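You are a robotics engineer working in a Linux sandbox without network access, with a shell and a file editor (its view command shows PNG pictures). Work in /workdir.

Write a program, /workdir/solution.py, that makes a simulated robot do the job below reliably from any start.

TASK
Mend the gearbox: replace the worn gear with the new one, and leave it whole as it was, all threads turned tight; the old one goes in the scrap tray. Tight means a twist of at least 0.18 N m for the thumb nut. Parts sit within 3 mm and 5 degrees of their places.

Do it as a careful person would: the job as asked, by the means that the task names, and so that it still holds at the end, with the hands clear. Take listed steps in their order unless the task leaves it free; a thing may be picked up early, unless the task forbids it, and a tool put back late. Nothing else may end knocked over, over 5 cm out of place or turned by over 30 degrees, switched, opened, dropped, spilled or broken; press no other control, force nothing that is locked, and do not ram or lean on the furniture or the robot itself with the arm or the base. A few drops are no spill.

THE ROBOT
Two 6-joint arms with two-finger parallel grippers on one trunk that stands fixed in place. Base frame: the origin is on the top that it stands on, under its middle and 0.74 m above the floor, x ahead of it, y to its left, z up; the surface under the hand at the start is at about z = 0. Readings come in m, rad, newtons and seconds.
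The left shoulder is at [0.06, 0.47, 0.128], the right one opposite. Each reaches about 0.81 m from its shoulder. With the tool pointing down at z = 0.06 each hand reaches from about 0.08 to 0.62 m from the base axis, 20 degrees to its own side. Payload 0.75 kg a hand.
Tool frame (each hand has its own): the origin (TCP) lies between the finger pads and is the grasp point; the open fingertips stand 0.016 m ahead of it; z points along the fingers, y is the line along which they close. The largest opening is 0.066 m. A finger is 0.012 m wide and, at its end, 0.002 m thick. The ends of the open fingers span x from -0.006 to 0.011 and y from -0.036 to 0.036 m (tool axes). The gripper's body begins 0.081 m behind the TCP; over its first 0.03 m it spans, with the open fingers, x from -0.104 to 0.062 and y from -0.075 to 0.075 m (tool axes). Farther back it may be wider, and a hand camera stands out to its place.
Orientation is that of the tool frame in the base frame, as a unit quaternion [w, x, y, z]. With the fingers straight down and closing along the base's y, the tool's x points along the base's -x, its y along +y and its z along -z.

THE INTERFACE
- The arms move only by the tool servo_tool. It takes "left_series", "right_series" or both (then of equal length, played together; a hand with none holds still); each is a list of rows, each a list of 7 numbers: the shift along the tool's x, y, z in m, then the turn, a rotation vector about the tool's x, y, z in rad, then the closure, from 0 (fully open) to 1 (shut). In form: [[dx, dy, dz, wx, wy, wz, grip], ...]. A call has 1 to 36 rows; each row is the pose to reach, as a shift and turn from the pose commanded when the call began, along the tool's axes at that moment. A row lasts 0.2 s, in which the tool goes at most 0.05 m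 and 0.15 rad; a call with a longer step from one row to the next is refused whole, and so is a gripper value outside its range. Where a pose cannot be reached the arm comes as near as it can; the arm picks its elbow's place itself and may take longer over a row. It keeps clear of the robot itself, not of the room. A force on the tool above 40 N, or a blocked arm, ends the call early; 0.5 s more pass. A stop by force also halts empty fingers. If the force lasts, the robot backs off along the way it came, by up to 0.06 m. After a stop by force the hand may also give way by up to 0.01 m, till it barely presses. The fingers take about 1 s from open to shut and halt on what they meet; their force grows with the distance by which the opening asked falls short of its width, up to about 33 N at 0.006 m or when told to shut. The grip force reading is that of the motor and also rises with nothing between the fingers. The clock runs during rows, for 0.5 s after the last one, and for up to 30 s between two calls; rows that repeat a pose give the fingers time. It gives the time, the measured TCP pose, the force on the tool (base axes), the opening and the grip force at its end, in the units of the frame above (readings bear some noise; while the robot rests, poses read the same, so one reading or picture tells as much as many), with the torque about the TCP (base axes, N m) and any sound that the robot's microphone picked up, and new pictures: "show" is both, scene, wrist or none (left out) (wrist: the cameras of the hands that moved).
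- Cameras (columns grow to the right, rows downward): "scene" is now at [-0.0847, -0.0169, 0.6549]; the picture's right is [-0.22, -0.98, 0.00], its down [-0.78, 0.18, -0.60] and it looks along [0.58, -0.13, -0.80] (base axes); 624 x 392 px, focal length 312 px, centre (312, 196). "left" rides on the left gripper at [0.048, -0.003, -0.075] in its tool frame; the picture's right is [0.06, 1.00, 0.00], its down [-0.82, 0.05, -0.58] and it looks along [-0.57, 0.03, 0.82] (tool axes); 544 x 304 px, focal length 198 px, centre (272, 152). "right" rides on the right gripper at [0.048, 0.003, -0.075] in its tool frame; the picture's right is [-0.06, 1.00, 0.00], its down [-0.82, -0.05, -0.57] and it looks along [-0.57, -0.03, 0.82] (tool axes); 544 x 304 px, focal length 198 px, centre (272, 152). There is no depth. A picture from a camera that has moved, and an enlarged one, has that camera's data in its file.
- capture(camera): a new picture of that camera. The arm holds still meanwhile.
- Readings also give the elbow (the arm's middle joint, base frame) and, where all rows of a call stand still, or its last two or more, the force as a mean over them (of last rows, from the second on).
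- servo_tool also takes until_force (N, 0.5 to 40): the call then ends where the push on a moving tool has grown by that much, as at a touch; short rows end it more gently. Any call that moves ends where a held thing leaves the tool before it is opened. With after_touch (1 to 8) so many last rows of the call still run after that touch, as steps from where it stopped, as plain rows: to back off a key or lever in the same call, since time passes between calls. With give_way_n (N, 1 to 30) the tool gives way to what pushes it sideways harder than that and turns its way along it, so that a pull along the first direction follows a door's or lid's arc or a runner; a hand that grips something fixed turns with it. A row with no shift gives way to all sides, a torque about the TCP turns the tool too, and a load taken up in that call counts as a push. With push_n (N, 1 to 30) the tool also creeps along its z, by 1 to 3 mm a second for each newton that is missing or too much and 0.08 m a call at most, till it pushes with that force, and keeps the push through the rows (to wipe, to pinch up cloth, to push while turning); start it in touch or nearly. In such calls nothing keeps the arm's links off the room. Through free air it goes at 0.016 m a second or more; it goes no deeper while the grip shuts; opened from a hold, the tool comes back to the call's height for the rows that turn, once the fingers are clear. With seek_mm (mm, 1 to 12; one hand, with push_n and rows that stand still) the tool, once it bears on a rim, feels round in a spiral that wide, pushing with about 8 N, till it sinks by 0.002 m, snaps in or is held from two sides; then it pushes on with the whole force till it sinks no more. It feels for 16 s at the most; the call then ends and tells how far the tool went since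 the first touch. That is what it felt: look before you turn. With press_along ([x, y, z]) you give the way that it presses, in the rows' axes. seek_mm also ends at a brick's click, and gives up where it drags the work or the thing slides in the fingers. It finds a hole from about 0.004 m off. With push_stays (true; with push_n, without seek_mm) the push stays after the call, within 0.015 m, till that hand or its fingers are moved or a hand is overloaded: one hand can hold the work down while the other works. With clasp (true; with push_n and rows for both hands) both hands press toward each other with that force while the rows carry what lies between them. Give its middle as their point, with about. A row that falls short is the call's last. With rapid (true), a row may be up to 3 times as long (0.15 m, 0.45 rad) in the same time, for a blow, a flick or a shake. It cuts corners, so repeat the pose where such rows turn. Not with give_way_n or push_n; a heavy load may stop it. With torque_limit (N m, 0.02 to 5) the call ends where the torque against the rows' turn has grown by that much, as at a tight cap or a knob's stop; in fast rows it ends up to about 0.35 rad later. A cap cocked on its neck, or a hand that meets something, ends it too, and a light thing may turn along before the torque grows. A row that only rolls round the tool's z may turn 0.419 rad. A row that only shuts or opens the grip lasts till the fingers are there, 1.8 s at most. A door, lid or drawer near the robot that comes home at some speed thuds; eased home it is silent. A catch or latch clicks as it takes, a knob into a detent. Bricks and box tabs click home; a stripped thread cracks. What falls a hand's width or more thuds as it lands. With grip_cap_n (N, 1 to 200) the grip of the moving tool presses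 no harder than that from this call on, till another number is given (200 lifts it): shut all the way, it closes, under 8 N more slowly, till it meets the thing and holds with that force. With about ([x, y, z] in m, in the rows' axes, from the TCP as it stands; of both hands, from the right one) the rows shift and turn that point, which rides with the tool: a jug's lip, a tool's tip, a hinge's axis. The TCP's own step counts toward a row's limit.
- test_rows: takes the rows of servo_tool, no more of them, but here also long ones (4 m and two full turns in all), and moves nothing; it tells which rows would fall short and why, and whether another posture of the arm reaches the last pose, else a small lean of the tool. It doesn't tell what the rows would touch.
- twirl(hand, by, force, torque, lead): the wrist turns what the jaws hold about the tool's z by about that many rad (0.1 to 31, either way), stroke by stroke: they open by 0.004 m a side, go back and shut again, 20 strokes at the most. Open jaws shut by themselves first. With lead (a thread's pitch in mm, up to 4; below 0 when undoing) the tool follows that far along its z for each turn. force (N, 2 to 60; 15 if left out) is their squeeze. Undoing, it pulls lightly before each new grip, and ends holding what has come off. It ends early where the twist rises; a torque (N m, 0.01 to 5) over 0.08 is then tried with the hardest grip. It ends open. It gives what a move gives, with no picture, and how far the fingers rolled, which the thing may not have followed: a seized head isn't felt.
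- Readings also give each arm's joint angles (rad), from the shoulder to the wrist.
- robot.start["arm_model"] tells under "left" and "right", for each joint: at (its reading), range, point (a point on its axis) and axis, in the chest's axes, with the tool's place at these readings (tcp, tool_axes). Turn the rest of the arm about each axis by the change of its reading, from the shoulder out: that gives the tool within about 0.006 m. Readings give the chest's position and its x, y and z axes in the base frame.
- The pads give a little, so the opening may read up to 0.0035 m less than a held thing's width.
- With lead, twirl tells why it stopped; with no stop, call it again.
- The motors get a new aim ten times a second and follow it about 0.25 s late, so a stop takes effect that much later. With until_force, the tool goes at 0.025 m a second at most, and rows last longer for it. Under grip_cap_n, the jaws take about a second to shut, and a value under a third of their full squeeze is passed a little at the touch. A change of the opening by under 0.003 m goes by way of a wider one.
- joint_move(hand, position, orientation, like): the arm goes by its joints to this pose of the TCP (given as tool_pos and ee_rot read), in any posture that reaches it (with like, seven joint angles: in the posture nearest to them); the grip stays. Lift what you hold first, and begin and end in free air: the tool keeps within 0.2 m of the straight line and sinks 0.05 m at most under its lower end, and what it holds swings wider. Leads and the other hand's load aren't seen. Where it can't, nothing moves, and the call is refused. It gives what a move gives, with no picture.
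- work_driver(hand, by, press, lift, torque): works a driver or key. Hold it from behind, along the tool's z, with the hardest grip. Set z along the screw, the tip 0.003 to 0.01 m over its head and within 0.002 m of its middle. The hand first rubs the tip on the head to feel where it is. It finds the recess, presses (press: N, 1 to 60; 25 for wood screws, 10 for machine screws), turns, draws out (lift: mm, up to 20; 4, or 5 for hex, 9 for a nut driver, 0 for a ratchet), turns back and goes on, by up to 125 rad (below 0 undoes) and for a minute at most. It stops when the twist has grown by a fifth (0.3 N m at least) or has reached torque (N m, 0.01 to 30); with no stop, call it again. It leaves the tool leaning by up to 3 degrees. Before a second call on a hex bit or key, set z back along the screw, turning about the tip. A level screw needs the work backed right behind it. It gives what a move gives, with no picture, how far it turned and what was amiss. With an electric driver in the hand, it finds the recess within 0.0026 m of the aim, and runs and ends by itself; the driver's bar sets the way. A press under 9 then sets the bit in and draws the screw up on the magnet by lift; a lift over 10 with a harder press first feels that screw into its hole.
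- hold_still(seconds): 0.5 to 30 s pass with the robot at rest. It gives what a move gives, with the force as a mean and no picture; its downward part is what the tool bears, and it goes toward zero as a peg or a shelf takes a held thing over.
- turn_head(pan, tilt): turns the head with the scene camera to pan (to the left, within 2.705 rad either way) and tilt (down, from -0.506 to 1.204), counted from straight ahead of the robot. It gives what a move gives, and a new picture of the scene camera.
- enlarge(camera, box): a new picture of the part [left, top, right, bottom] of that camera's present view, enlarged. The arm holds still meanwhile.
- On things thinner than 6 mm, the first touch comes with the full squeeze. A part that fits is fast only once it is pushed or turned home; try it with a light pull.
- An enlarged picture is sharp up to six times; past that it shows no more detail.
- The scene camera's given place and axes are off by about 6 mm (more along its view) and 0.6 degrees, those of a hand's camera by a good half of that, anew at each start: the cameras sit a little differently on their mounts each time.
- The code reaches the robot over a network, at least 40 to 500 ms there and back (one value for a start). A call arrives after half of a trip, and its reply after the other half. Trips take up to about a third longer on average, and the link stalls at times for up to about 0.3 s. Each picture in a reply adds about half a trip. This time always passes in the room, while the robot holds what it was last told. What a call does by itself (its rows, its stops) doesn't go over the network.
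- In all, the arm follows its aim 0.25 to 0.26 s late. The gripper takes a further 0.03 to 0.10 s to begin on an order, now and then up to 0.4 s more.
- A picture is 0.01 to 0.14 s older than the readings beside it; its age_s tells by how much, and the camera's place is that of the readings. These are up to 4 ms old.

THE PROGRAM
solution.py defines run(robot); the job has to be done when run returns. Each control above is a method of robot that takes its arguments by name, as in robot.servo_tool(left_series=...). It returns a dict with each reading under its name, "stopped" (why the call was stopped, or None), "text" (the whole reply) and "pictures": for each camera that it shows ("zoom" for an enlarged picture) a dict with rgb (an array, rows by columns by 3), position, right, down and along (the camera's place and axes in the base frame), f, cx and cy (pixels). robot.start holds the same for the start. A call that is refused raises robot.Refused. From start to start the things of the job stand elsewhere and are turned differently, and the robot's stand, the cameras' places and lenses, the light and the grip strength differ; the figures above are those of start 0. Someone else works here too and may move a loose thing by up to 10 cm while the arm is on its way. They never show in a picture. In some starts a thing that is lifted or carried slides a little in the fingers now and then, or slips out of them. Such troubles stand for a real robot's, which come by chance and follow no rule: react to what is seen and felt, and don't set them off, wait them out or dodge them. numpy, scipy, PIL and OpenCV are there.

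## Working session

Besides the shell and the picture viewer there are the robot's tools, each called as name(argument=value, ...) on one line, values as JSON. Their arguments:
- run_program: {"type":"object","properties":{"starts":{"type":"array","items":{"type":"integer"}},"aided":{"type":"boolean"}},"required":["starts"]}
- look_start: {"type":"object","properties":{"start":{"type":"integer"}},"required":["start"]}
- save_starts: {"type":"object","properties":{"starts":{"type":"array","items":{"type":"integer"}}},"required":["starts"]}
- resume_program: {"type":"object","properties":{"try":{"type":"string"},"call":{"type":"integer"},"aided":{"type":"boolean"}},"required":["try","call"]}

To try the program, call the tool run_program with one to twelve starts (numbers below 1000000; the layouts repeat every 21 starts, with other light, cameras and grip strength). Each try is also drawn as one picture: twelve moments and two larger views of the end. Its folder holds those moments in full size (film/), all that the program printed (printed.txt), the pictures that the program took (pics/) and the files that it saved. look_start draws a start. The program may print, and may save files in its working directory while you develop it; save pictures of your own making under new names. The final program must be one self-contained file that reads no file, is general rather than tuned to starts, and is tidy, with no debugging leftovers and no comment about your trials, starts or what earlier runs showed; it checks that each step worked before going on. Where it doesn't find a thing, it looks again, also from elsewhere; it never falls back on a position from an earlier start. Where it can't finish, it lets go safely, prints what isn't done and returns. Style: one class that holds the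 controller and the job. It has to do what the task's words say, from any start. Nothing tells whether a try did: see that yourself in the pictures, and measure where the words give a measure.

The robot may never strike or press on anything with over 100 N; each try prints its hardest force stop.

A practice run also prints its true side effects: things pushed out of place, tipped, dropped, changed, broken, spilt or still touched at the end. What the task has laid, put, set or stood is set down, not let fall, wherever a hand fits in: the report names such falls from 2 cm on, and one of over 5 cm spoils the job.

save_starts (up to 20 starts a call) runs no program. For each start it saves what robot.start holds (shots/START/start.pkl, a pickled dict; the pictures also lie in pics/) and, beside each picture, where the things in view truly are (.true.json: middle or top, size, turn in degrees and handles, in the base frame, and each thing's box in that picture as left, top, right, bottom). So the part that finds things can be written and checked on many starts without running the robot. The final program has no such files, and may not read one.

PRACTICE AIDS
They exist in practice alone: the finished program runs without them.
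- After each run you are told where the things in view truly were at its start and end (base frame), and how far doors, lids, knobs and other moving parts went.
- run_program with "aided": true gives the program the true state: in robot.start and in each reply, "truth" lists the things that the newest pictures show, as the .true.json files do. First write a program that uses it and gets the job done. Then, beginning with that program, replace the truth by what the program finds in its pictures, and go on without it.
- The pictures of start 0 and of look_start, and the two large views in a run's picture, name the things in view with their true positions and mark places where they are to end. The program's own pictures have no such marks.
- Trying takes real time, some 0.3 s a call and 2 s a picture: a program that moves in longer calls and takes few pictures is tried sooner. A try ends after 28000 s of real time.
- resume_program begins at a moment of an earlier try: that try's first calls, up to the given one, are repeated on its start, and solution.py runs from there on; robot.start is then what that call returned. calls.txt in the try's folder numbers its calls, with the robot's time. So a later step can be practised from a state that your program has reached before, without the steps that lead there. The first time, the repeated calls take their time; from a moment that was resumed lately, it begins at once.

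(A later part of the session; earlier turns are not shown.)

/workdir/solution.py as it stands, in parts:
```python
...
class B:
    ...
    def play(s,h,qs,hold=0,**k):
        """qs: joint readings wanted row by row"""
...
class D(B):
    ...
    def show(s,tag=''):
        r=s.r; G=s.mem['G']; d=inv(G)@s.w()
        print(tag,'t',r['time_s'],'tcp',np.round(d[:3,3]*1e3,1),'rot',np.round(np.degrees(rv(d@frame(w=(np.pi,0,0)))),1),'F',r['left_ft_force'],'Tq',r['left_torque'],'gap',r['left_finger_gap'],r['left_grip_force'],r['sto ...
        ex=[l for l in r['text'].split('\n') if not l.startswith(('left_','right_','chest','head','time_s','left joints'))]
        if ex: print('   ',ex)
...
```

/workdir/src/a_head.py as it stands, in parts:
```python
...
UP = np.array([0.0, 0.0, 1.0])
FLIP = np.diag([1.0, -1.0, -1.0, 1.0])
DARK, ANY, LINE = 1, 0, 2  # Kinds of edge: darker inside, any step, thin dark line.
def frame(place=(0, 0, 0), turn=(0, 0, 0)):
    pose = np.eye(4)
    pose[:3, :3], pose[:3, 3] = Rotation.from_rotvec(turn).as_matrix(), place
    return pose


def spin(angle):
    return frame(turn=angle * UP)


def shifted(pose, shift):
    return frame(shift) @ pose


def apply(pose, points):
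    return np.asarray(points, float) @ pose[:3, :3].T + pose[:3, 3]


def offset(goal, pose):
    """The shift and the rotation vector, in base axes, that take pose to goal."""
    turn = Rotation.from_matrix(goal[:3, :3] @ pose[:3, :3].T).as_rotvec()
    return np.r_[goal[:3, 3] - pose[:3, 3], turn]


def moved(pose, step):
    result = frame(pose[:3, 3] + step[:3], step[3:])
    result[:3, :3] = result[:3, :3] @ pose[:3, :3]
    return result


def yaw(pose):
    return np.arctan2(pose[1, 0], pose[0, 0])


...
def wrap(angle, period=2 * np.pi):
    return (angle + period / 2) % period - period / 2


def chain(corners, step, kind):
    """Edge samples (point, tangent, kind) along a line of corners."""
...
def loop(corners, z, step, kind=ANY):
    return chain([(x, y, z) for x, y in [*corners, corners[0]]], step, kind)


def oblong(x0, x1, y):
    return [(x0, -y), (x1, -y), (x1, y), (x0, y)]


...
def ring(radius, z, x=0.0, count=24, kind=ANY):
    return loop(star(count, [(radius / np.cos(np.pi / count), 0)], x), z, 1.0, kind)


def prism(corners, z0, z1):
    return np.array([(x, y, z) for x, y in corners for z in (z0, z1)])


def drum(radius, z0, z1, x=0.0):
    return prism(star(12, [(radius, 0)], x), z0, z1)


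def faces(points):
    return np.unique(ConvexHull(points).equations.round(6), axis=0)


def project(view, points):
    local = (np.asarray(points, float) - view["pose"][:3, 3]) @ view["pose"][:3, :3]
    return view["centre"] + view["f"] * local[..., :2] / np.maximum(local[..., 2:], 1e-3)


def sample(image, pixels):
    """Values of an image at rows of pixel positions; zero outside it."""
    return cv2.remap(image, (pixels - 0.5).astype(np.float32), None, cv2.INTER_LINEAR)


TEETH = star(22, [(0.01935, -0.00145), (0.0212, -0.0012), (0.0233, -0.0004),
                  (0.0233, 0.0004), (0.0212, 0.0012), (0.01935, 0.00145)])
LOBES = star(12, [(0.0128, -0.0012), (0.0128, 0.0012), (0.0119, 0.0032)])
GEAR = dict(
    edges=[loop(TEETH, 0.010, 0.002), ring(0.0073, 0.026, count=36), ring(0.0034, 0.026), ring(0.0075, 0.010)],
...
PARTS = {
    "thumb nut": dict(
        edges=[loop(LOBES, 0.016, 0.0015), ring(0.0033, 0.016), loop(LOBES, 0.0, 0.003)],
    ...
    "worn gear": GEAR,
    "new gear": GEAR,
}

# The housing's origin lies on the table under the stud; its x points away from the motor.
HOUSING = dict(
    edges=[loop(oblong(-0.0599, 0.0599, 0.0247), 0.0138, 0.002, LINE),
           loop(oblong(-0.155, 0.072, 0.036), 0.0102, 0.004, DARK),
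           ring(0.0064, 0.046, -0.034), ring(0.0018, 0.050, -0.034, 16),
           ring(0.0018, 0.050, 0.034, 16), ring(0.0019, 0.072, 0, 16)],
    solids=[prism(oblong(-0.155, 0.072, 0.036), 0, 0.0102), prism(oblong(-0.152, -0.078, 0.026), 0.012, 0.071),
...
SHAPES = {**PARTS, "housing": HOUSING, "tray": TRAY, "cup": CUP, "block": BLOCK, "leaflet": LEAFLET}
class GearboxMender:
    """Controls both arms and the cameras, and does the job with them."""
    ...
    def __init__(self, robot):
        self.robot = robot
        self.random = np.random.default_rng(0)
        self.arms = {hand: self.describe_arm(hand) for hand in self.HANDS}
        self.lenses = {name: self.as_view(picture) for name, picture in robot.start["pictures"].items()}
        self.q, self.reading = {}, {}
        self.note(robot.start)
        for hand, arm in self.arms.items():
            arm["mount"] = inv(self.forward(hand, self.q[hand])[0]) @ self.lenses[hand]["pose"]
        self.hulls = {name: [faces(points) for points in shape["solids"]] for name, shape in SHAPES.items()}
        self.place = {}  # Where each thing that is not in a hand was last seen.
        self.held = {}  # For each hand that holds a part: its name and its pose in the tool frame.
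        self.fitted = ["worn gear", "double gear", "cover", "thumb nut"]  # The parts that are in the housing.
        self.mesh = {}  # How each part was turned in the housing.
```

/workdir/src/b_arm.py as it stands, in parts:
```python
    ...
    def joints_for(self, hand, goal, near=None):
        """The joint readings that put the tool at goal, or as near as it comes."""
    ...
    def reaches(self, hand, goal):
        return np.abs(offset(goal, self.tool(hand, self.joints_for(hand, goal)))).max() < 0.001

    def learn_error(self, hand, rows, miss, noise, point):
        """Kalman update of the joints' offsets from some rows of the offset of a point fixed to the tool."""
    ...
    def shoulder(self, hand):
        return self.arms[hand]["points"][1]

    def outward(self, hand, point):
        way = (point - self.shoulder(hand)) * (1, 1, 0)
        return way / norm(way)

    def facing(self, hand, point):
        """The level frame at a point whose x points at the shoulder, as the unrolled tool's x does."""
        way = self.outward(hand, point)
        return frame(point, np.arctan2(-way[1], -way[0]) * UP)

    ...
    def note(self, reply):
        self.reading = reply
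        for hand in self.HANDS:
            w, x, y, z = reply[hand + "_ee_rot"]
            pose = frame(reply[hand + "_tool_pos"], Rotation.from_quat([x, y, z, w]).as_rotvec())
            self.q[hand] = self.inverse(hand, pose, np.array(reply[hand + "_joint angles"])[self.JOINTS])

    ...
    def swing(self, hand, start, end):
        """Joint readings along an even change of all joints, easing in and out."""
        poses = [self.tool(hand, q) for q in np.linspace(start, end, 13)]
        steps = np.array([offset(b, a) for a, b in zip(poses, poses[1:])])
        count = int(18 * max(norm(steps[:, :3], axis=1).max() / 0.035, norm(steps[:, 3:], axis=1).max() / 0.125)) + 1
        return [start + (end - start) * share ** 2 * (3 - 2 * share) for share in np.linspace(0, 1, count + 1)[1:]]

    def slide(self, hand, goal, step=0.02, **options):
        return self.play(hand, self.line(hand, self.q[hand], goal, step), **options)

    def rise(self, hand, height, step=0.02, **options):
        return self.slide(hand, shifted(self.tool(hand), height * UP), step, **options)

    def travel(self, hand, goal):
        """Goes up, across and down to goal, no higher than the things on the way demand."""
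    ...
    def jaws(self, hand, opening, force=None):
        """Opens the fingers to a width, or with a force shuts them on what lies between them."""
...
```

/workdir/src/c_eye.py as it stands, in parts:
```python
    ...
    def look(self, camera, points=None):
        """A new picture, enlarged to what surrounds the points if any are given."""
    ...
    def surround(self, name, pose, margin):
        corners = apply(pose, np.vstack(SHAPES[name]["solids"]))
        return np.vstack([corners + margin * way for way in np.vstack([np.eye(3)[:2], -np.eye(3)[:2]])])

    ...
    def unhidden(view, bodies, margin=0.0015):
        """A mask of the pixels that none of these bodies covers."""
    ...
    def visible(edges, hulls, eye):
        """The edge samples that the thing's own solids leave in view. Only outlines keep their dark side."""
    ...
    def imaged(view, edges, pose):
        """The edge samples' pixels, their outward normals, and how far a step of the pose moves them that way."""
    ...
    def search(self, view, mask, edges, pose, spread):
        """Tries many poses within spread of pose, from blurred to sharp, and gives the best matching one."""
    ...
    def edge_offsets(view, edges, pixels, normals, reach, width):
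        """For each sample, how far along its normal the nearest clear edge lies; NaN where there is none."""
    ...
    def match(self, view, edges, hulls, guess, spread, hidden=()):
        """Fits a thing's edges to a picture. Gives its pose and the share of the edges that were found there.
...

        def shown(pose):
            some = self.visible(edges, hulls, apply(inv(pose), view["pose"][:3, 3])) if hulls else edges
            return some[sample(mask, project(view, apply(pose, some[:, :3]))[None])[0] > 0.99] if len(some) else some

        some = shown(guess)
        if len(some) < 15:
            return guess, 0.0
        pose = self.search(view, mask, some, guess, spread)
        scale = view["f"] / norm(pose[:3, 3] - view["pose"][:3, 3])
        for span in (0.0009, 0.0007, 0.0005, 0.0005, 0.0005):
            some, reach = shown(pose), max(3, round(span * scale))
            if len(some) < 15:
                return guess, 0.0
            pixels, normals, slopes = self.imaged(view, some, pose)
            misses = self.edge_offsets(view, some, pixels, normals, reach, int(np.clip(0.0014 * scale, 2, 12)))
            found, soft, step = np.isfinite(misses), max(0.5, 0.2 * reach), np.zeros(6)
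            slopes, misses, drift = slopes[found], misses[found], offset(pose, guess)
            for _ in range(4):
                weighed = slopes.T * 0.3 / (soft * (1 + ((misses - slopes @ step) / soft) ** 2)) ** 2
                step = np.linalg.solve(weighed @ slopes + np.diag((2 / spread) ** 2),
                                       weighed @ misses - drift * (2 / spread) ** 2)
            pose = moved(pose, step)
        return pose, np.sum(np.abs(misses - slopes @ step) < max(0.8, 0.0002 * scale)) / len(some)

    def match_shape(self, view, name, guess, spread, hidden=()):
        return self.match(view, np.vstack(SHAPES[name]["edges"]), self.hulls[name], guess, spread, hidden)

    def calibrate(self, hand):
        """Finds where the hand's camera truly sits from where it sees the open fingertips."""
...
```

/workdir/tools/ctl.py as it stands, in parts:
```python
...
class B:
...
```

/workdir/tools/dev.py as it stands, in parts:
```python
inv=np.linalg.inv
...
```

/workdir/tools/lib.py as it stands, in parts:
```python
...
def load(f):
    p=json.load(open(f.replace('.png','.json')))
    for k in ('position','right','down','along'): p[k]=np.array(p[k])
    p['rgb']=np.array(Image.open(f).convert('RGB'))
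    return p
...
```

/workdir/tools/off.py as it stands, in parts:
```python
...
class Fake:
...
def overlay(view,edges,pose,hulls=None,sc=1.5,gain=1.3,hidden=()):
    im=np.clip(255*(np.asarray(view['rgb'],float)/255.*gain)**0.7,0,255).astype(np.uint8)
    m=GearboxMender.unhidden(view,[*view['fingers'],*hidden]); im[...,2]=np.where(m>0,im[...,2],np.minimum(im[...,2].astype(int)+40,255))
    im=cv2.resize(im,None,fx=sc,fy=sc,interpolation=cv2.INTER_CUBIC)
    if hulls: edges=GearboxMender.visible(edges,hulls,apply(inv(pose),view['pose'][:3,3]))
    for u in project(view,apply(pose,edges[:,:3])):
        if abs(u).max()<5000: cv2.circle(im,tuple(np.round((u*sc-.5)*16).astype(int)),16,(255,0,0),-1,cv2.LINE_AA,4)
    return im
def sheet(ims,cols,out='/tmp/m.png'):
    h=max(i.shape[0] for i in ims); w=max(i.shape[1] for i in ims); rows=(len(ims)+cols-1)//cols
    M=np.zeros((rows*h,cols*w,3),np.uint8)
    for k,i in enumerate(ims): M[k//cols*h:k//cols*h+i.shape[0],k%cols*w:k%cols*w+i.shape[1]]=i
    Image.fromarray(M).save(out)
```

View /tmp/m.png

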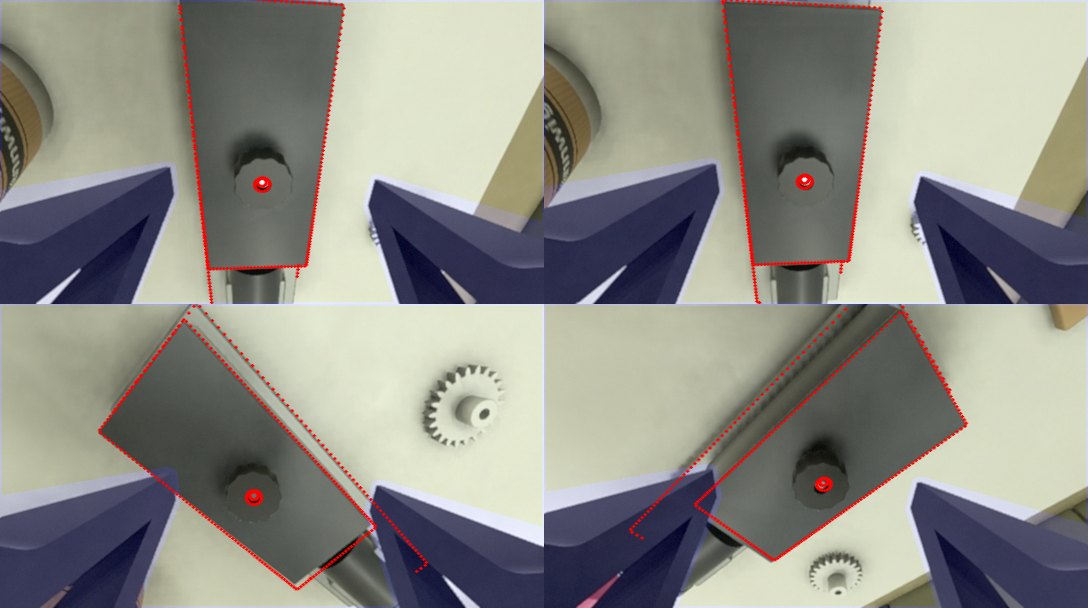

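```bash
cd /workdir && cat >> tools/off.py <<'E'
def bundle(obs,groups,names,fixed=(),rounds=3,span=.0007,verbose=True):
    """obs: list of [view, pose, hulls, hidden]; groups: list of edge arrays. Solves outward and z offsets per group."""
    K=len(groups); par=np.zeros((K,2)); M=GearboxMender
    base=np.vstack([np.c_[g,np.full(len(g),k)] for k,g in enumerate(groups)])
    for rnd in range(rounds):
        A=np.zeros((2*K,2*K)); b=np.zeros(2*K); parts=[]; cnt=np.zeros((K,2)); rs=[[] for _ in range(K)]
        e=base.copy(); out=np.cross(e[:,3:6],UP); gi=e[:,7].astype(int); e[:,:3]+=out*par[gi,:1]+UP*par[gi,1:]
        for o in obs:
            v,T,hs,hid=o; mask=M.unhidden(v,[*v['fingers'],*hid]); s=M.visible(e,hs,apply(inv(T),v['pose'][:3,3]))
            if len(o)>4: pass
            s=s[sample(mask,project(v,apply(T,s[:,:3]))[None])[0]>.99]
            sc=v['f']/norm(T[:3,3]-v['pose'][:3,3]); reach=max(3,round(span*sc)); px,n,J=M.imaged(v,s[:,:7],T)
            r=M.edge_offsets(v,s[:,:7],px,n,reach,int(np.clip(.0014*sc,2,12))); g=s[:,7].astype(int); ok=np.isfinite(r)
            np.add.at(cnt[:,0],g,1); np.add.at(cnt[:,1],g[ok&(np.abs(np.nan_to_num(r))<max(.8,.0002*sc))],1)
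            r,J,s,g=r[ok],J[ok],s[ok],g[ok]; B=np.zeros((len(r),2*K))
            for k in range(K): rs[k]+=list(r[g==k]/sc*1e3)
            B[np.arange(len(r)),2*g]=(J[:,:3]*(np.cross(s[:,3:6],UP)@T[:3,:3].T)).sum(1); B[np.arange(len(r)),2*g+1]=J[:,:3]@T[:3,2]
            soft=max(.6,.25*reach); w=.3/(soft*(1+(r/soft)**2))**2; C=inv((J.T*w)@J+np.diag([1/.01**2]*3+[1/.1**2]*3)); JB=(J.T*w)@B; Jr=(J.T*w)@r
            A+=(B.T*w)@B-JB.T@C@JB; b+=(B.T*w)@r-JB.T@C@Jr; parts.append((C,JB,Jr))
        sig=np.array([[1e-6 if n+'.'+c in fixed else 4e-4 for c in 'nz'] for n in names]).ravel()
        d=np.linalg.solve(A+np.diag(1/sig**2),b-par.ravel()/sig**2); par+=d.reshape(K,2)
        for o,(C,JB,Jr) in zip(obs,parts): o[1]=moved(o[1],C@(Jr-JB@d))
    sd=np.sqrt(np.diag(inv(A+np.diag(1/sig**2)))).reshape(K,2)
    for k,n in enumerate(names): print(f'{n:10s} out {par[k,0]*1e3:6.2f} z {par[k,1]*1e3:6.2f}  sd {sd[k,0]*1e3:.2f} {sd[k,1]*1e3:.2f} seen {int(cnt[k,0])} share {cnt[k,1]/max(cnt[k,0],1):.2f} mad {np.median(np.abs(rs[k])) if rs[k] else 0:.2f}')
    return par
E
cat > /tmp/t1.py <<'E'
exec(open('/workdir/tools/off.py').read())
ims=[];obs=[]
c4=[(x,y,0) for x,y in oblong(-.064,.064,.029)]; p4=[(x,y,-.0478) for x,y in oblong(-.155,.072,.036)]
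groups=[np.vstack([chain(c4[0:2],.002,DARK),chain(c4[2:4],.002,DARK)]),chain(c4[1:3],.002,DARK),chain([c4[3],c4[0]],.002,ANY),np.vstack([chain(p4[0:2],.004,DARK),chain(p4[2:4],.004,DARK)]),chain(p4[1:3],.004,DARK),ring(.0033,.016),ring(.0019,.014,0,16),ring(.0124,.016,count=40)]
names=['side','near','far','plate','plend','hole','tip','nut']; e=np.vstack(groups)
hs=[faces(p-(0,0,.058)) for p in HOUSING['solids']+[PARTS['cover']['solids'][0]+(0,0,.012)]]+[faces(drum(.0125,0,.0135))]
for S,c in ((0,(.389,.049)),(101,(.389,.049)),(202,(.354,.014))):
    L=pickle.load(open(f'runs/008_start{S}/log.pkl','rb')); rb=Fake(pickle.load(open(f'runs/008_start{S}/start.pkl','rb'))); m=GearboxMender(rb)
    m.note(L[0][2]); rb.enlarge=lambda **k:L[2][2]; m.calibrate('left')
    G=frame([*c,.058],[0,0,np.radians(135)]); first=True
    for i,(n,k,r) in enumerate(L):
        if 'left_tool_pos' in r: m.note(r)
        if n=='capture':
            if first: first=False; continue
            rb.enlarge=lambda **k:L[i+1][2]; v=m.look('left',apply(G,[(0,0,.05),(.01,0,.05)])); t=time.time()
            R=[m.match(v,e,hs,G,(.015,.01,.14,.06)) for _ in range(3)]; T,sh=max(R,key=lambda r:r[1]); d=inv(G)@T
            print(np.round(d[:3,3]*1e3,1),np.round(np.degrees(offset(d,np.eye(4))[3:]),2),[round(float(r[1]),2) for r in R],np.round(apply(inv(T),v['pose'][:3,3])*1e3))
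            obs.append([v,T,hs,()])
bundle(obs,groups,names,fixed=('side.z','near.z','far.z','side.n'),rounds=6,span=.001)
sheet([overlay(obs[i][0],e,obs[i][1],hs,1) for i in (16,28,43,45)],2)
E
python3 /tmp/t1.py
```

```text
[ 2.4 -2.5 -0.6] [ 0.34 -0.59  1.38] [0.91, 0.91, 0.91] [ 70.   7. 146.]
[ 2.5 -2.6 -0.2] [ 0.4  -0.9   1.46] [0.74, 0.74, 0.75] [ 87.  11. 156.]
[ 2.3 -2.2 -0.6] [ 1.14 -0.61  1.49] [0.87, 0.87, 0.87] [ 76.   7. 146.]
[ 1.9 -2.5 -0.4] [ 0.07 -0.4   1.42] [0.89, 0.89, 0.89] [ 71.  -6. 134.]
[ 2.5 -1.8 -0.4] [ 0.01 -0.61  1.34] [0.91, 0.91, 0.91] [ 68.   7. 152.]
[ 1.8 -2.7 -0.9] [ 0.69 -0.79  1.4 ] [0.88, 0.87, 0.88] [ 85.   7. 148.]
[ 2.5 -2.3 -0.5] [ 0.5  -0.69  1.5 ] [0.89, 0.89, 0.89] [ 74.   8. 145.]
[ 2.7 -2.5 -0.8] [-0.11 -0.75  1.5 ] [0.77, 0.75, 0.76] [ 82.   9. 151.]
[ 2.9 -2.3 -0.5] [ 0.17 -0.64  1.44] [0.87, 0.88, 0.88] [ 72.   7. 150.]
[ 2.  -2.4 -0.5] [ 0.24 -0.65  1.44] [0.91, 0.9, 0.9] [ 67.  -5. 150.]
[ 2.2 -2.  -0.4] [ 0.27 -0.43  1.42] [0.9, 0.9, 0.9] [ 68. -22. 148.]
[ 2.  -1.8 -0. ] [ 0.29 -0.57  1.46] [0.86, 0.86, 0.86] [ 54. -47. 146.]
[ 2.8 -2.3 -0.2] [ 0.42 -0.79  1.36] [0.84, 0.85, 0.85] [ 66.  36. 145.]
[ 3.1 -3.6 -1. ] [ 2.2  -1.06  1.59] [0.73, 0.69, 0.73] [ 48.  65. 143.]
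[ 3.3 -4.3 -3.3] [-0.42 -2.15  1.77] [0.83, 0.73, 0.78] [ 25.  74. 149.]
[ 2.3 -2.1 -0.4] [ 0.13 -0.64  1.38] [0.9, 0.9, 0.9] [ 73.   8. 148.]
[1.8 5.5 0.6] [ 2.48  0.01 -1.56] [0.79, 0.79, 0.79] [ 68.   8. 142.]
[1.  6.7 0.1] [ 1.5   0.67 -1.72] [0.74, 0.7, 0.67] [ 81.   8. 155.]
[2.  5.5 0.8] [ 3.02  0.14 -1.52] [0.79, 0.8, 0.81] [ 69.   8. 144.]
[1.1 4.7 0.8] [ 2.48  0.29 -1.52] [0.82, 0.82, 0.82] [ 68.  -5. 133.]
[0.6 5.8 0.7] [ 1.99  0.45 -1.72] [0.76, 0.68, 0.76] [ 66.   7. 147.]
[0.1 6.1 0.4] [ 3.02  0.63 -1.41] [0.82, 0.82, 0.87] [ 81.   8. 147.]
[1.2 5.8 0.1] [ 2.11  0.29 -1.73] [0.76, 0.76, 0.81] [ 70.   8. 143.]
[0.8 6.4 0.1] [ 1.84  0.37 -1.6 ] [0.77, 0.76, 0.75] [ 78.   9. 148.]
[1.6 5.9 1. ] [ 2.85  0.11 -1.56] [0.77, 0.78, 0.78] [ 70.   7. 146.]
[1.8 6.  1.3] [ 2.74  0.32 -1.57] [0.75, 0.82, 0.82] [ 64.  -4. 148.]
[1.8 5.4 1.2] [ 2.51  0.16 -1.47] [0.8, 0.8, 0.8] [ 66. -21. 145.]
[1.9 5.1 1.8] [ 2.61  0.04 -1.66] [0.76, 0.76, 0.76] [ 53. -46. 145.]
[1.6 5.5 0.8] [ 3.72 -0.09 -1.6 ] [0.77, 0.77, 0.68] [ 62.  38. 141.]
[1.6 5.1 0.3] [ 3.62  0.3  -1.81] [0.68, 0.63, 0.66] [ 42.  59. 141.]
[ 1.4  3.1 -2.8] [ 2.71 -1.03 -1.26] [0.75, 0.77, 0.74] [ 21.  73. 143.]
[1.1 5.5 0.2] [ 2.72 -0.1  -1.56] [0.84, 0.81, 0.78] [ 71.   8. 144.]
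[6.9 4.6 4. ] [ 5.73 -1.08  1.04] [0.78, 0.78, 0.79] [ 66.   9. 137.]
[7.5 5.7 3.2] [ 7.27 -1.4   1.23] [0.76, 0.64, 0.65] [ 81.  18. 149.]
[7.8 5.2 4.8] [ 7.33 -1.3   1.18] [0.64, 0.67, 0.63] [ 68.  12. 140.]
[6.2 3.7 5.4] [ 6.73 -1.18  1.52] [0.8, 0.81, 0.68] [ 66.  -1. 129.]
[7.5 4.9 4.4] [ 7.49 -1.43  1.02] [0.72, 0.73, 0.73] [ 65.  16. 140.]
[8.  5.2 4.4] [ 6.96 -1.45  1.26] [0.68, 0.67, 0.68] [ 80.  13. 140.]
[7.  4.8 3.8] [ 6.79 -1.61  1.23] [0.66, 0.68, 0.64] [ 69.  13. 137.]
[7.3 5.3 3.4] [ 7.4  -1.53  1.17] [0.66, 0.76, 0.56] [ 78.  18. 144.]
[8.  5.6 4.8] [ 7.59 -1.4   1.  ] [0.65, 0.66, 0.63] [ 67.  14. 141.]
[6.9 6.1 4.9] [ 6.54 -1.49  0.98] [0.77, 0.76, 0.65] [ 64.   0. 148.]
[7.7 5.7 4.7] [ 6.24 -1.51  1.12] [0.74, 0.6, 0.74] [ 63. -17. 143.]
[7.6 4.8 7. ] [ 7.31 -1.93  1.06] [0.77, 0.77, 0.79] [ 47. -37. 145.]
[7.9 4.5 4.2] [ 7.57 -1.49  1.12] [0.69, 0.66, 0.69] [ 62.  43. 134.]
[8.  3.6 2.4] [ 7.88 -1.34  0.94] [0.65, 0.65, 0.65] [ 45.  68. 135.]
[8.1 2.2 0.5] [ 5.98 -2.52  1.2 ] [0.78, 0.71, 0.73] [ 23.  80. 136.]
[7.  4.9 4.1] [ 7.04 -1.64  1.14] [0.68, 0.67, 0.62] [ 69.  13. 139.]
side       out   0.00 z  -0.00  sd 0.00 0.00 seen 5964 share 0.96 mad 0.04
near       out   0.26 z   0.00  sd 0.06 0.00 seen 1247 share 0.81 mad 0.13
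far        out   0.16 z   0.00  sd 0.11 0.00 seen 1308 share 0.74 mad 0.13
plate      out  -0.02 z   0.62  sd 0.06 0.30 seen 2402 share 0.73 mad 0.12
plend      out   0.04 z   0.21  sd 0.10 0.35 seen 356 share 0.78 mad 0.13
hole       out  -0.02 z  -0.07  sd 0.03 0.12 seen 1152 share 0.79 mad 0.12
tip        out   0.23 z  -0.26  sd 0.03 0.13 seen 768 share 0.84 mad 0.16
nut        out  -0.13 z   0.13  sd 0.03 0.12 seen 1920 share 0.61 mad 0.30
```

View /tmp/m.png

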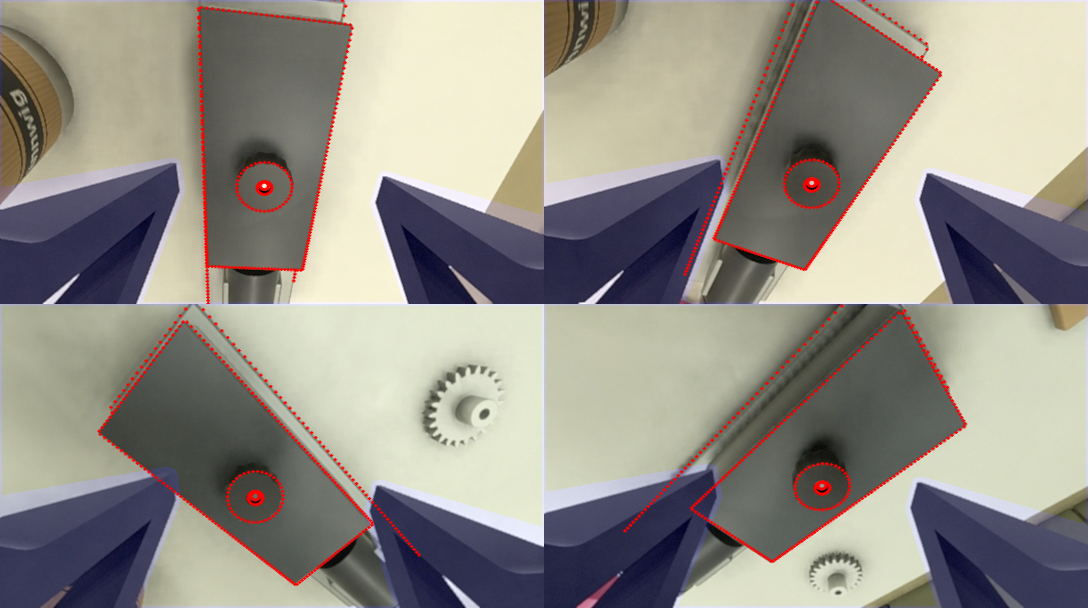

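```bash
cd /workdir/src && python3 - <<'E'
p='a_head.py'; s=open(p).read()
a=s.index('GEAR = dict('); b=s.index('# The housing\'s origin')
s=s[:a]+'''LID = [(x, y, 0.046) for x, y in oblong(-0.0642, 0.0642, 0.029)]
GEAR = dict(
    edges=[ring(0.0073, 0.026, count=36), ring(0.0034, 0.026), ring(0.0075, 0.010)],
    teeth=[loop(TEETH, 0.010, 0.002)],
    solids=[drum(0.0235, 0, 0.010), drum(0.0077, 0.010, 0.026)],
    seat=(0.034, 0, 0.018), post=0.050, pitch=np.pi / 11, width=0.015, hold=(0.002, 0, 0.029), radius=0.024)

# Each part in its own frame: the origin is the middle of its underside. The seat is its place in the
# housing, post the height of the shaft that it slides onto, hold the point at which the tool grips it.
PARTS = {
    "thumb nut": dict(
        edges=[ring(0.0033, 0.016)],
        teeth=[loop(LOBES, 0.016, 0.0015), loop(LOBES, 0.0, 0.003)],
        solids=[drum(0.0125, 0, 0.0135)],
        seat=(0, 0, 0.058), post=0.072, pitch=np.pi / 6, width=0.026, hold=(0, 0, 0.019), radius=0.013),
    "cover": dict(
        edges=[chain((LID + LID)[i:i + 2], 0.002, ANY if i % 2 else DARK) for i in range(4)] + [ring(0.004, 0.046)],
        teeth=[],
        solids=[prism(oblong(-0.064, 0.064, 0.029), 0, 0.046)],
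        seat=(0, 0, 0.012), post=0.072, pitch=np.pi, width=0.058, hold=(0, 0, 0.045), radius=0.071),
    "double gear": dict(
        edges=[ring(0.0083, 0.035, count=36), ring(0.0034, 0.035), ring(0.0085, 0.023)],
        teeth=[loop(TEETH, 0.023, 0.002)],
        solids=[drum(0.0135, 0, 0.013), drum(0.0235, 0.013, 0.023), drum(0.0087, 0.023, 0.035)],
        seat=(0, 0, 0.018), post=0.072, pitch=np.pi / 11, width=0.017, hold=(0.002, 0, 0.0415), radius=0.024),
    "worn gear": GEAR,
    "new gear": GEAR,
}

'''+s[b:]
s=s.replace("ring(0.0019, 0.072, 0, 16)]","ring(0.002, 0.0718, 0, 16)]").replace("0.036), 0.0102, 0.004, DARK)","0.036), 0.0105, 0.004, DARK)")
s=s.replace("        self.mesh = {}  # How each part was turned in the housing.\n","        self.turned = dict.fromkeys(PARTS, 0.0)  # How each part is to be turned in the housing.\n")
open(p,'w').write(s)

p='c_eye.py'; s=open(p).read()
s=s.replace('''        def shown(pose):
            some = self.visible(edges, hulls, apply(inv(pose), view["pose"][:3, 3])) if hulls else edges
            return some[sample(mask, project(view, apply(pose, some[:, :3]))[None])[0] > 0.99] if len(some) else some

        some = shown(guess)
        if len(some) < 15:
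            return guess, 0.0
        pose = self.search(view, mask, some, guess, spread)
''','''        def shown(pose):
            some = self.visible(edges, hulls, apply(inv(pose), view["pose"][:3, 3])) if hulls else edges
            return some[sample(mask, project(view, apply(pose, some[:, :3]))[None])[0] > 0.99] if len(some) else some

        some = shown(guess)
        if len(some) < 15:
            return guess, 0.0
        middle = np.r_[some[:, :3].mean(0), 0, 0, 0, 0]
        there, back = frame(middle[:3]), frame(-middle[:3])
        pose = self.search(view, mask, some - middle, guess @ there, spread)
''')
s=s.replace("some, reach = shown(pose), max(3, round(span * scale))","some, reach = shown(pose @ back) - middle, max(3, round(span * scale))")
s=s.replace("offset(pose, guess)\n","offset(pose, guess @ there)\n")
s=s.replace("        return pose, np.sum(","        return pose @ back, np.sum(")
s=s.replace('''        return self.match(view, np.vstack(SHAPES[name]["edges"]), self.hulls[name], guess, spread, hidden)''','''        edges = np.vstack(SHAPES[name]["edges"] + SHAPES[name].get("teeth", []))
        return self.match(view, edges, self.hulls[name], guess, spread, hidden)''')
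open(p,'w').write(s)
E
cat > e_job.py <<'E'
    # ---------------------------------------------------------------- looking with a hand

    def seat(self, name):
        return self.place["housing"] @ frame(PARTS[name]["seat"], self.turned[name] * UP)

    def set_housing(self, pose):
        self.place["housing"] = pose
        for name in self.fitted:
            self.place[name] = self.seat(name)

    def load(self, hand):
        """The solids of what the hand holds, in the base frame."""
        if hand not in self.held:
            return []
        name, grasp = self.held[hand]
        return [apply(self.tool(hand) @ grasp, points) for points in PARTS[name]["solids"]]

    def level(self, hand, pose, height=0.0):
        """Learns the arm's error from a thing seen at pose that is known to stand level. Gives its new pose."""
        before, turn = self.tool(hand), np.cross(pose[:3, 2], UP)
        self.learn_error(hand, [2, 3, 4], np.r_[height - pose[2, 3], turn[:2]], (0.002, 0.012, 0.012), pose[:3, 3])
        return self.tool(hand) @ inv(before) @ pose

    def match_housing(self, view, spread, hidden=()):
        edges, solids = list(HOUSING["edges"]), []
        for name in self.fitted:
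            seat = np.array(PARTS[name]["seat"])
            edges += [rows + np.r_[seat, 0, 0, 0, 0] for rows in PARTS[name]["edges"]]
            solids += [points + seat for points in PARTS[name]["solids"]]
        hulls = self.hulls["housing"] + [faces(points) for points in solids]
        return self.match(view, np.vstack(edges), hulls, self.place["housing"], spread, hidden)

    def housing_view(self):
        corners = apply(self.place["housing"], prism(oblong(-0.075, 0.08, 0.042), 0.012, 0.06))
        return self.look("left", corners)

    def see_housing(self, spread=(0.004, 0.003, 0.03, 0.04), view=None):
        view = view or self.housing_view()
        for widen in (1, 2.5):
            pose, share = self.match_housing(view, np.multiply(spread, widen), self.load("left"))
            if share > 0.55:
                self.set_housing(pose)
                return view
        raise RuntimeError("the housing is not where it was seen")

    def survey_housing(self, spread=(0.012, 0.008, 0.07, 0.08)):
        """Looks at the whole housing from above and learns the arm's error there."""
        self.travel("left", self.place["housing"] @ frame((0.04, 0, 0.105)) @ FLIP)
        view = self.see_housing(spread)
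        pose = self.place["housing"]
        self.set_housing(self.level("left", pose))
        view["pose"] = self.place["housing"] @ inv(pose) @ view["pose"]
        return view

    def see_grasp(self, hand, view=None):
        """Measures how the held part sits in the fingers."""
        name, grasp = self.held[hand]
        if abs(self.gap(hand) + 0.001 - PARTS[name]["width"]) > 0.004:
            raise RuntimeError(f"the {name} has left the fingers")
        guess = self.tool(hand) @ grasp
        view = view or self.look(hand, self.surround(name, guess, 0.005))
        for spread in ((0.002, 0.002, 0.04, 0.06), (0.006, 0.006, 0.2, 0.14)):
            pose, share = self.match_shape(view, name, guess, spread)
            if share > 0.5:
                self.held[hand] = name, inv(self.tool(hand)) @ pose
                return
        raise RuntimeError(f"the {name} does not sit well in the fingers")

    # ---------------------------------------------------------------- picking and placing

    def grasp_pose(self, hand, name, pose):
        """The tool's pose for gripping a part, with the wrist as little rolled as the part allows."""
        part = PARTS[name]
        toward = self.place["housing"] if name in self.fitted else self.facing(hand, pose[:3, 3])
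        turn = yaw(inv(pose) @ toward)
        if name in ("cover", "thumb nut"):
            turn -= wrap(turn, part["pitch"])
        tool = pose @ spin(turn) @ frame(np.multiply(part["hold"], (-1, 0, 1))) @ FLIP
        for angle in np.arange(0, 0.8, 0.05):
            leaned = self.leaned(hand, tool, angle)
            if self.reaches(hand, shifted(leaned, 0.03 * UP + 0.006 * self.outward(hand, tool[:3, 3]))):
                return leaned
        raise RuntimeError(f"the {name} is out of reach")

    def pick(self, hand, name):
        """Grips a part that lies on the table or sits in the housing, and lifts it free."""
        part, fitted = PARTS[name], name in self.fitted
        self.jaws(hand, part["width"] + 0.024)
        if fitted:
            view = self.survey_housing()
            pose, share = self.match_shape(view, name, self.place[name], (0.001, 0.007, 0.015, min(0.3, part["pitch"] / 2)))
            if name != "cover":
                self.turned[name] = yaw(inv(self.place["housing"]) @ pose)
            rest = apply(inv(self.seat(name)), pose[:3, 3])[2] if name == "thumb nut" else 0
            self.place[name] = self.seat(name) @ frame(rest * UP)
        else:
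            rest, pose = 0, self.approach(hand, name)
        self.travel(hand, shifted(self.grasp_pose(hand, name, self.place[name]), 0.02 * UP))
        for spread in ((0.004, 0.003, 0.03, 0.06), (0.002, 0.002, 0.02, 0.04)):
            if fitted:
                self.see_housing(spread)
                self.place[name] = self.seat(name) @ frame(rest * UP)
            else:
                self.see_part(hand, name, spread)
            self.settle(hand, self.grasp_pose(hand, name, self.place[name]), height=0.0015)
        grasp = inv(self.tool(hand)) @ self.place[name]
        grasp[1, 3] = 0
        self.jaws(hand, 0, force=20)
        if abs(self.gap(hand) + 0.001 - part["width"]) > 0.004:
            raise RuntimeError(f"the fingers missed the {name}")
        self.held[hand] = name, grasp
        lift = part["post"] + 0.012 - part["seat"][2] - rest if fitted else 0.025
        del self.place[name]
        if fitted:
            self.fitted.remove(name)
        self.rise(hand, lift, 0.008)
        self.see_grasp(hand)

    def see_part(self, hand, name, spread):
        view = self.look(hand, self.surround(name, self.place[name], 0.006 + spread[0]))
        pose, share = self.match_shape(view, name, self.place[name], spread)
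        if share < 0.5:
            raise RuntimeError(f"the {name} is not where it was seen")
        self.place[name] = pose

    def approach(self, hand, name):
        above = self.facing(hand, self.place[name][:3, 3]) @ frame((0.04 if name == "cover" else 0.0, 0, 0.085)) @ FLIP
        if name == "cover":
            above = self.grasp_pose(hand, name, self.place[name]) @ frame((0.04, 0, -0.05))
        while not self.reaches(hand, above):
            above = shifted(above, -0.01 * self.outward(hand, above[:3, 3]))
        self.travel(hand, above)
        self.see_part(hand, name, (0.018, 0.01, 0.1, 0.14))

    def touch_down(self, hand, goal):
        """Lowers what the hand holds to goal and on until it rests on something."""
        for depth in np.arange(0.005, 0.03, 0.005):
            self.slide(hand, shifted(goal, -depth * UP), 0.006, touch=True)
            if self.tool(hand)[2, 3] - (goal[2, 3] - depth) > 0.004:
                return
        raise RuntimeError("no support was felt")

    def release(self, hand, lift=0.03):
        name, grasp = self.held.pop(hand)
        self.place[name] = self.tool(hand) @ grasp
        self.jaws(hand, PARTS[name]["width"] + 0.016)
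        self.rise(hand, lift, 0.012)

    def park(self, hand, spot):
        """Stands the held part on the table."""
        name, grasp = self.held[hand]
        pose = self.facing(hand, spot) @ spin(-yaw(FLIP @ inv(grasp)))
        goal = pose @ inv(grasp)
        self.travel(hand, shifted(goal, 0.015 * UP))
        self.touch_down(hand, goal)
        self.release(hand)
        self.place[name] = frame((*self.place[name][:2, 3], 0), yaw(self.place[name]) * UP)

    # ---------------------------------------------------------------- the thread

    def roll(self, to, step=0.41, sink=0.0, **options):
        """Rolls the left wrist to a joint reading; a higher one undoes the thread."""
        arm = self.arms["left"]
        turn = (to - self.q["left"][5]) * np.sign(arm["axes"][5] @ arm["tool"][:3, 2])
        shares = np.linspace(0, 1, int(abs(turn) / step) + 2)[1:]
        rows = [[0, 0, sink * share, 0, 0, turn * share, arm["closure"]] for share in shares.tolist()]
        self.note(self.robot.servo_tool(left_series=rows, **options))

    def grip_nut(self, roll, height, force):
        """Rolls the open hand back, centres it on the stud and grips the nut, whose underside is at height."""
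        self.jaws("left", 0.038)
        self.roll(roll)
        housing = self.place["housing"]
        turn = yaw(inv(housing) @ self.tool("left"))
        self.settle("left", housing @ frame((0, 0, height + PARTS["thumb nut"]["hold"][2]), turn * UP) @ FLIP)
        self.jaws("left", 0, force=force)
        if abs(self.gap("left") - 0.025) > 0.004:
            raise RuntimeError("the fingers missed the thumb nut")

    def unscrew(self):
        self.jaws("left", 0.045)
        self.survey_housing()
        self.travel("left", self.place["housing"] @ frame((0, 0, 0.095)) @ FLIP)
        self.see_housing()
        self.settle("left", self.place["housing"] @ frame((0, 0, 0.077)) @ FLIP)
        self.see_housing()
        for stroke in range(8):
            self.grip_nut(-2.9 if stroke else 0, 0.058 + 0.0008 * stroke, 15)
            self.roll(2.9, 0.41 if stroke else 0.2)
            if stroke in (0, 3):
                self.jaws("left", 0.045)
                self.roll(0)
                self.see_housing((0.005, 0.003, 0.02, 0.15))
        self.jaws("left", 0.045)
        self.roll(0)
        self.rise("left", 0.02)

    # ---------------------------------------------------------------- putting parts in

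    def fit(self, name):
        """Slides the held part onto its shaft, down to its seat."""
        part = PARTS[name]
        stroke = part["post"] - part["seat"][2]

        def goal(height):
            tool = self.seat(name) @ frame(height * UP) @ inv(self.held["left"][1])
            if name == "double gear":
                return tool
            turn = yaw(inv(self.place["housing"]) @ tool)
            return self.seat(name) @ frame(height * UP, (wrap(turn, part["pitch"]) - turn) * UP) @ inv(self.held["left"][1])

        self.travel("left", goal(max(stroke + 0.015, 0.085 - part["seat"][2])))
        self.see_grasp("left")
        self.see_housing((0.008, 0.005, 0.04, 0.06))
        for attempt in range(4):
            self.settle("left", goal(stroke + 0.004), self.held["left"][1][:3, 3])
            view = self.housing_view()
            self.see_grasp("left")
            self.see_housing(view=view)
            miss = apply(inv(self.seat(name)) @ self.tool("left"), self.held["left"][1][:3, 3])
            if norm(miss[:2]) < 0.0007:
                break
        for height in (stroke - 0.008, 0.012, -0.005):
            if height < stroke:
                pose = self.tool("left")
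                now = apply(inv(self.seat(name)) @ pose, self.held["left"][1][:3, 3])[2]
                if height < now:
                    self.slide("left", shifted(pose, (height - now) * UP), 0.005, touch=True)
                    self.report(name)

    def report(self, name):
        pass

E
cat > z_dev.py <<'E'


# ======================================================================== development only
import pickle, time, os
np.set_printoptions(precision=2, suppress=True, linewidth=200)


class Spy:
    def __init__(s, robot):
        s.r, s.start, s.n, s.truth, s.Refused = robot, robot.start, 0, {}, robot.Refused
        s.see(robot.start)

    def see(s, r):
        for t in r.get('truth') or []:
            if 'centre' in t: s.truth[t['name']] = t

    def __getattr__(s, k):
        def f(**a):
            r = getattr(s.r, k)(**a); s.n += 1; s.see(r)
            if r.get('stopped'): print(f'   #{s.n} STOP', r['stopped'][:150])
            snd = [l for l in r.get('text', '').split('\n') if 'sound' in l or 'heard' in l]
            if snd: print(f'   #{s.n}', snd)
            return r
        return f


class Dev(GearboxMender):
    def __init__(s, robot):
        super().__init__(Spy(robot)); s.fits = []; s.tag = ''

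    def say(s, *a): print(f'#{s.robot.n} t{s.reading["time_s"]:.0f}', *a)

    def match(s, view, edges, hulls, guess, spread, hidden=()):
        pose, share = super().match(view, edges, hulls, guess, spread, hidden)
        c = edges[:, :3].mean(0); d = inv(guess) @ pose
        s.say('   fit', s.tag, (apply(d, c) - c) * 1e3, np.degrees(offset(d, np.eye(4))[3:]), round(float(share), 2))
        s.fits.append(dict(n=s.robot.n, tag=s.tag, view={k: (v.astype(np.uint8) if k == 'rgb' else v) for k, v in view.items() if k != 'tone'}, edges=edges, hulls=hulls, guess=guess, spread=spread, hidden=hidden, pose=pose, share=share, fitted=list(s.fitted)))
        s.tag = ''
        return pose, share

    def match_shape(s, view, name, *a, **k):
        s.tag = name + (' held' if any(h[0] == name for h in s.held.values()) else ''); return super().match_shape(view, name, *a, **k)

    def match_housing(s, *a, **k):
        s.tag = 'housing'; return super().match_housing(*a, **k)

    def settle(s, hand, goal, point=(0, 0, 0), **k):
        n = s.robot.n; super().settle(hand, goal, point, **k); p = s.tool(hand)
        s.say('   settle', s.robot.n - n, (apply(p, point) - apply(goal, point)) * 1e3, np.degrees(offset(p, goal)[3:]))

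    def roll(s, to, *a, **k):
        super().roll(to, *a, **k); r = s.reading
        if s.arms['left']['closure'] > .9: s.say('   roll', round(to, 2), round(s.q['left'][5], 3), 'gap', s.gap('left'), 'F', r['left_ft_force'], 'T', r['left_torque'], 'at', apply(inv(s.place['housing']), s.tool('left')[:3, 3]) * 1e3)

    def see_grasp(s, hand, view=None):
        super().see_grasp(hand, view); g = s.held[hand][1]
        s.say('   grasp', s.held[hand][0], g[:3, 3] * 1e3, 'axis', np.degrees(g[:2, 2]), 'gap', s.gap(hand))

    def report(s, name):
        d = inv(s.seat(name)) @ s.tool('left') @ s.held['left'][1]; r = s.reading
        s.say('   at', name, d[:3, 3] * 1e3, np.degrees(offset(d, np.eye(4))[3:]), 'F', r['left_ft_force'], 'T', r['left_torque'])

    def tell(s, *names):
        for n in names:
            t = s.robot.truth.get(n)
            if t: print('      truth', n, t['centre'], t['yaw'], t['tilt'])

    def dump(s, name='fits'):
        pickle.dump(s.fits, open('fits.pkl', 'wb'))

    def keep(s, name):
        s.say('KEEP', name)
        pickle.dump({k: v for k, v in s.__dict__.items() if k not in ('robot', 'fits')}, open(f'state_{name}.pkl', 'wb'))

    def restore(s, f):
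        s.__dict__.update(pickle.load(open(f, 'rb'))); s.note(s.robot.start)

    def truth_survey(s):
        T = s.robot.truth
        def at(n, z=0): return frame((*T[n]['centre'][:2], z), np.radians(T[n]['yaw']) * UP)
        s.place.update(tray=at('scrap tray'), cup=at('paper cup'), leaflet=at('leaflet') @ spin(np.pi) @ spin(np.pi))
        s.place['new gear'] = at('gear', T['gear']['centre'][2] - .013)
        s.set_housing(at('thumb nut')); s.place['block'] = frame(s.place['housing'][:3, 3] + (-.087, .12, 0))

    def spot(s, name):
        best = None; r = max(PARTS[name]['radius'], .03) + .015
        for x in np.arange(.1, .45, .01):
            for y in np.arange(0, .3, .01):
                p = np.array([x, y, .005]); d = norm((p - s.shoulder('left'))[:2])
                if not .27 < d < .53 or x + y > .52: continue
                room = min((apply(inv(P), p) @ h[:, :3].T + h[:, 3]).max() for n, P in s.place.items() for h in s.hulls[n])
                room = min([room] + [norm((p - P[:3, 3])[:2]) - rr for n, P in s.place.items() for rr in [dict(cup=.11).get(n, PARTS[n]['radius'] if n in PARTS else 0)]])
                c = norm(p - s.place['housing'][:3, 3])
                if room > r and (best is None or c < best[0]): best = (c, p * (1, 1, 0))
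        s.say('spot', name, best[1] * 1e3); return best[1]

    def clear(s):
        for h, az in (('right', 1), ('left', -1)):
            s.rise(h, .34 - s.tool(h)[2, 3] if h == 'right' else .02, .035)
            p = s.shoulder(h) * (1, 1, 0) + (.33, az * .06, .34 if h == 'right' else .24)
            s.play(h, s.swing(h, s.q[h], s.joints_for(h, s.facing(h, p) @ FLIP)))
E
cat > ../mk.sh <<'E'
cat /workdir/src/[a-y]_*.py /workdir/src/z_dev.py - > /workdir/solution.py
E
cd .. && sh mk.sh <<'E'

def run(robot):
    s = Dev(robot)
    try:
        s.clear(); s.look('scene'); s.truth_survey()
        s.say('calib', s.calibrate('left'))
        s.unscrew(); s.tell('thumb nut', 'gear cover'); s.keep('unscrewed')
        for name in ('thumb nut', 'cover', 'double gear', 'worn gear'):
            s.say('PICK', name); s.pick('left', name); s.tell('drive housing')
            s.park('left', s.spot(name)); s.say('parked', s.place[name][:3, 3] * 1e3); s.keep(name.split()[0])
        s.say(s.arms['left']['error'] * 1e3, s.turned)
        s.pick('left', 'new gear'); s.keep('new')
        s.turned['new gear'] = s.turned['worn gear']; s.fit('new gear'); s.release('left'); s.fitted.append('new gear'); s.survey_housing(); s.keep('newin')
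        s.pick('left', 'double gear'); s.fit('double gear'); s.release('left'); s.fitted.append('double gear'); s.survey_housing(); s.keep('bluein')
    finally:
        s.dump()
E
python3 -c "exec(open('solution.py').read())"
```

```text
(no output)
```

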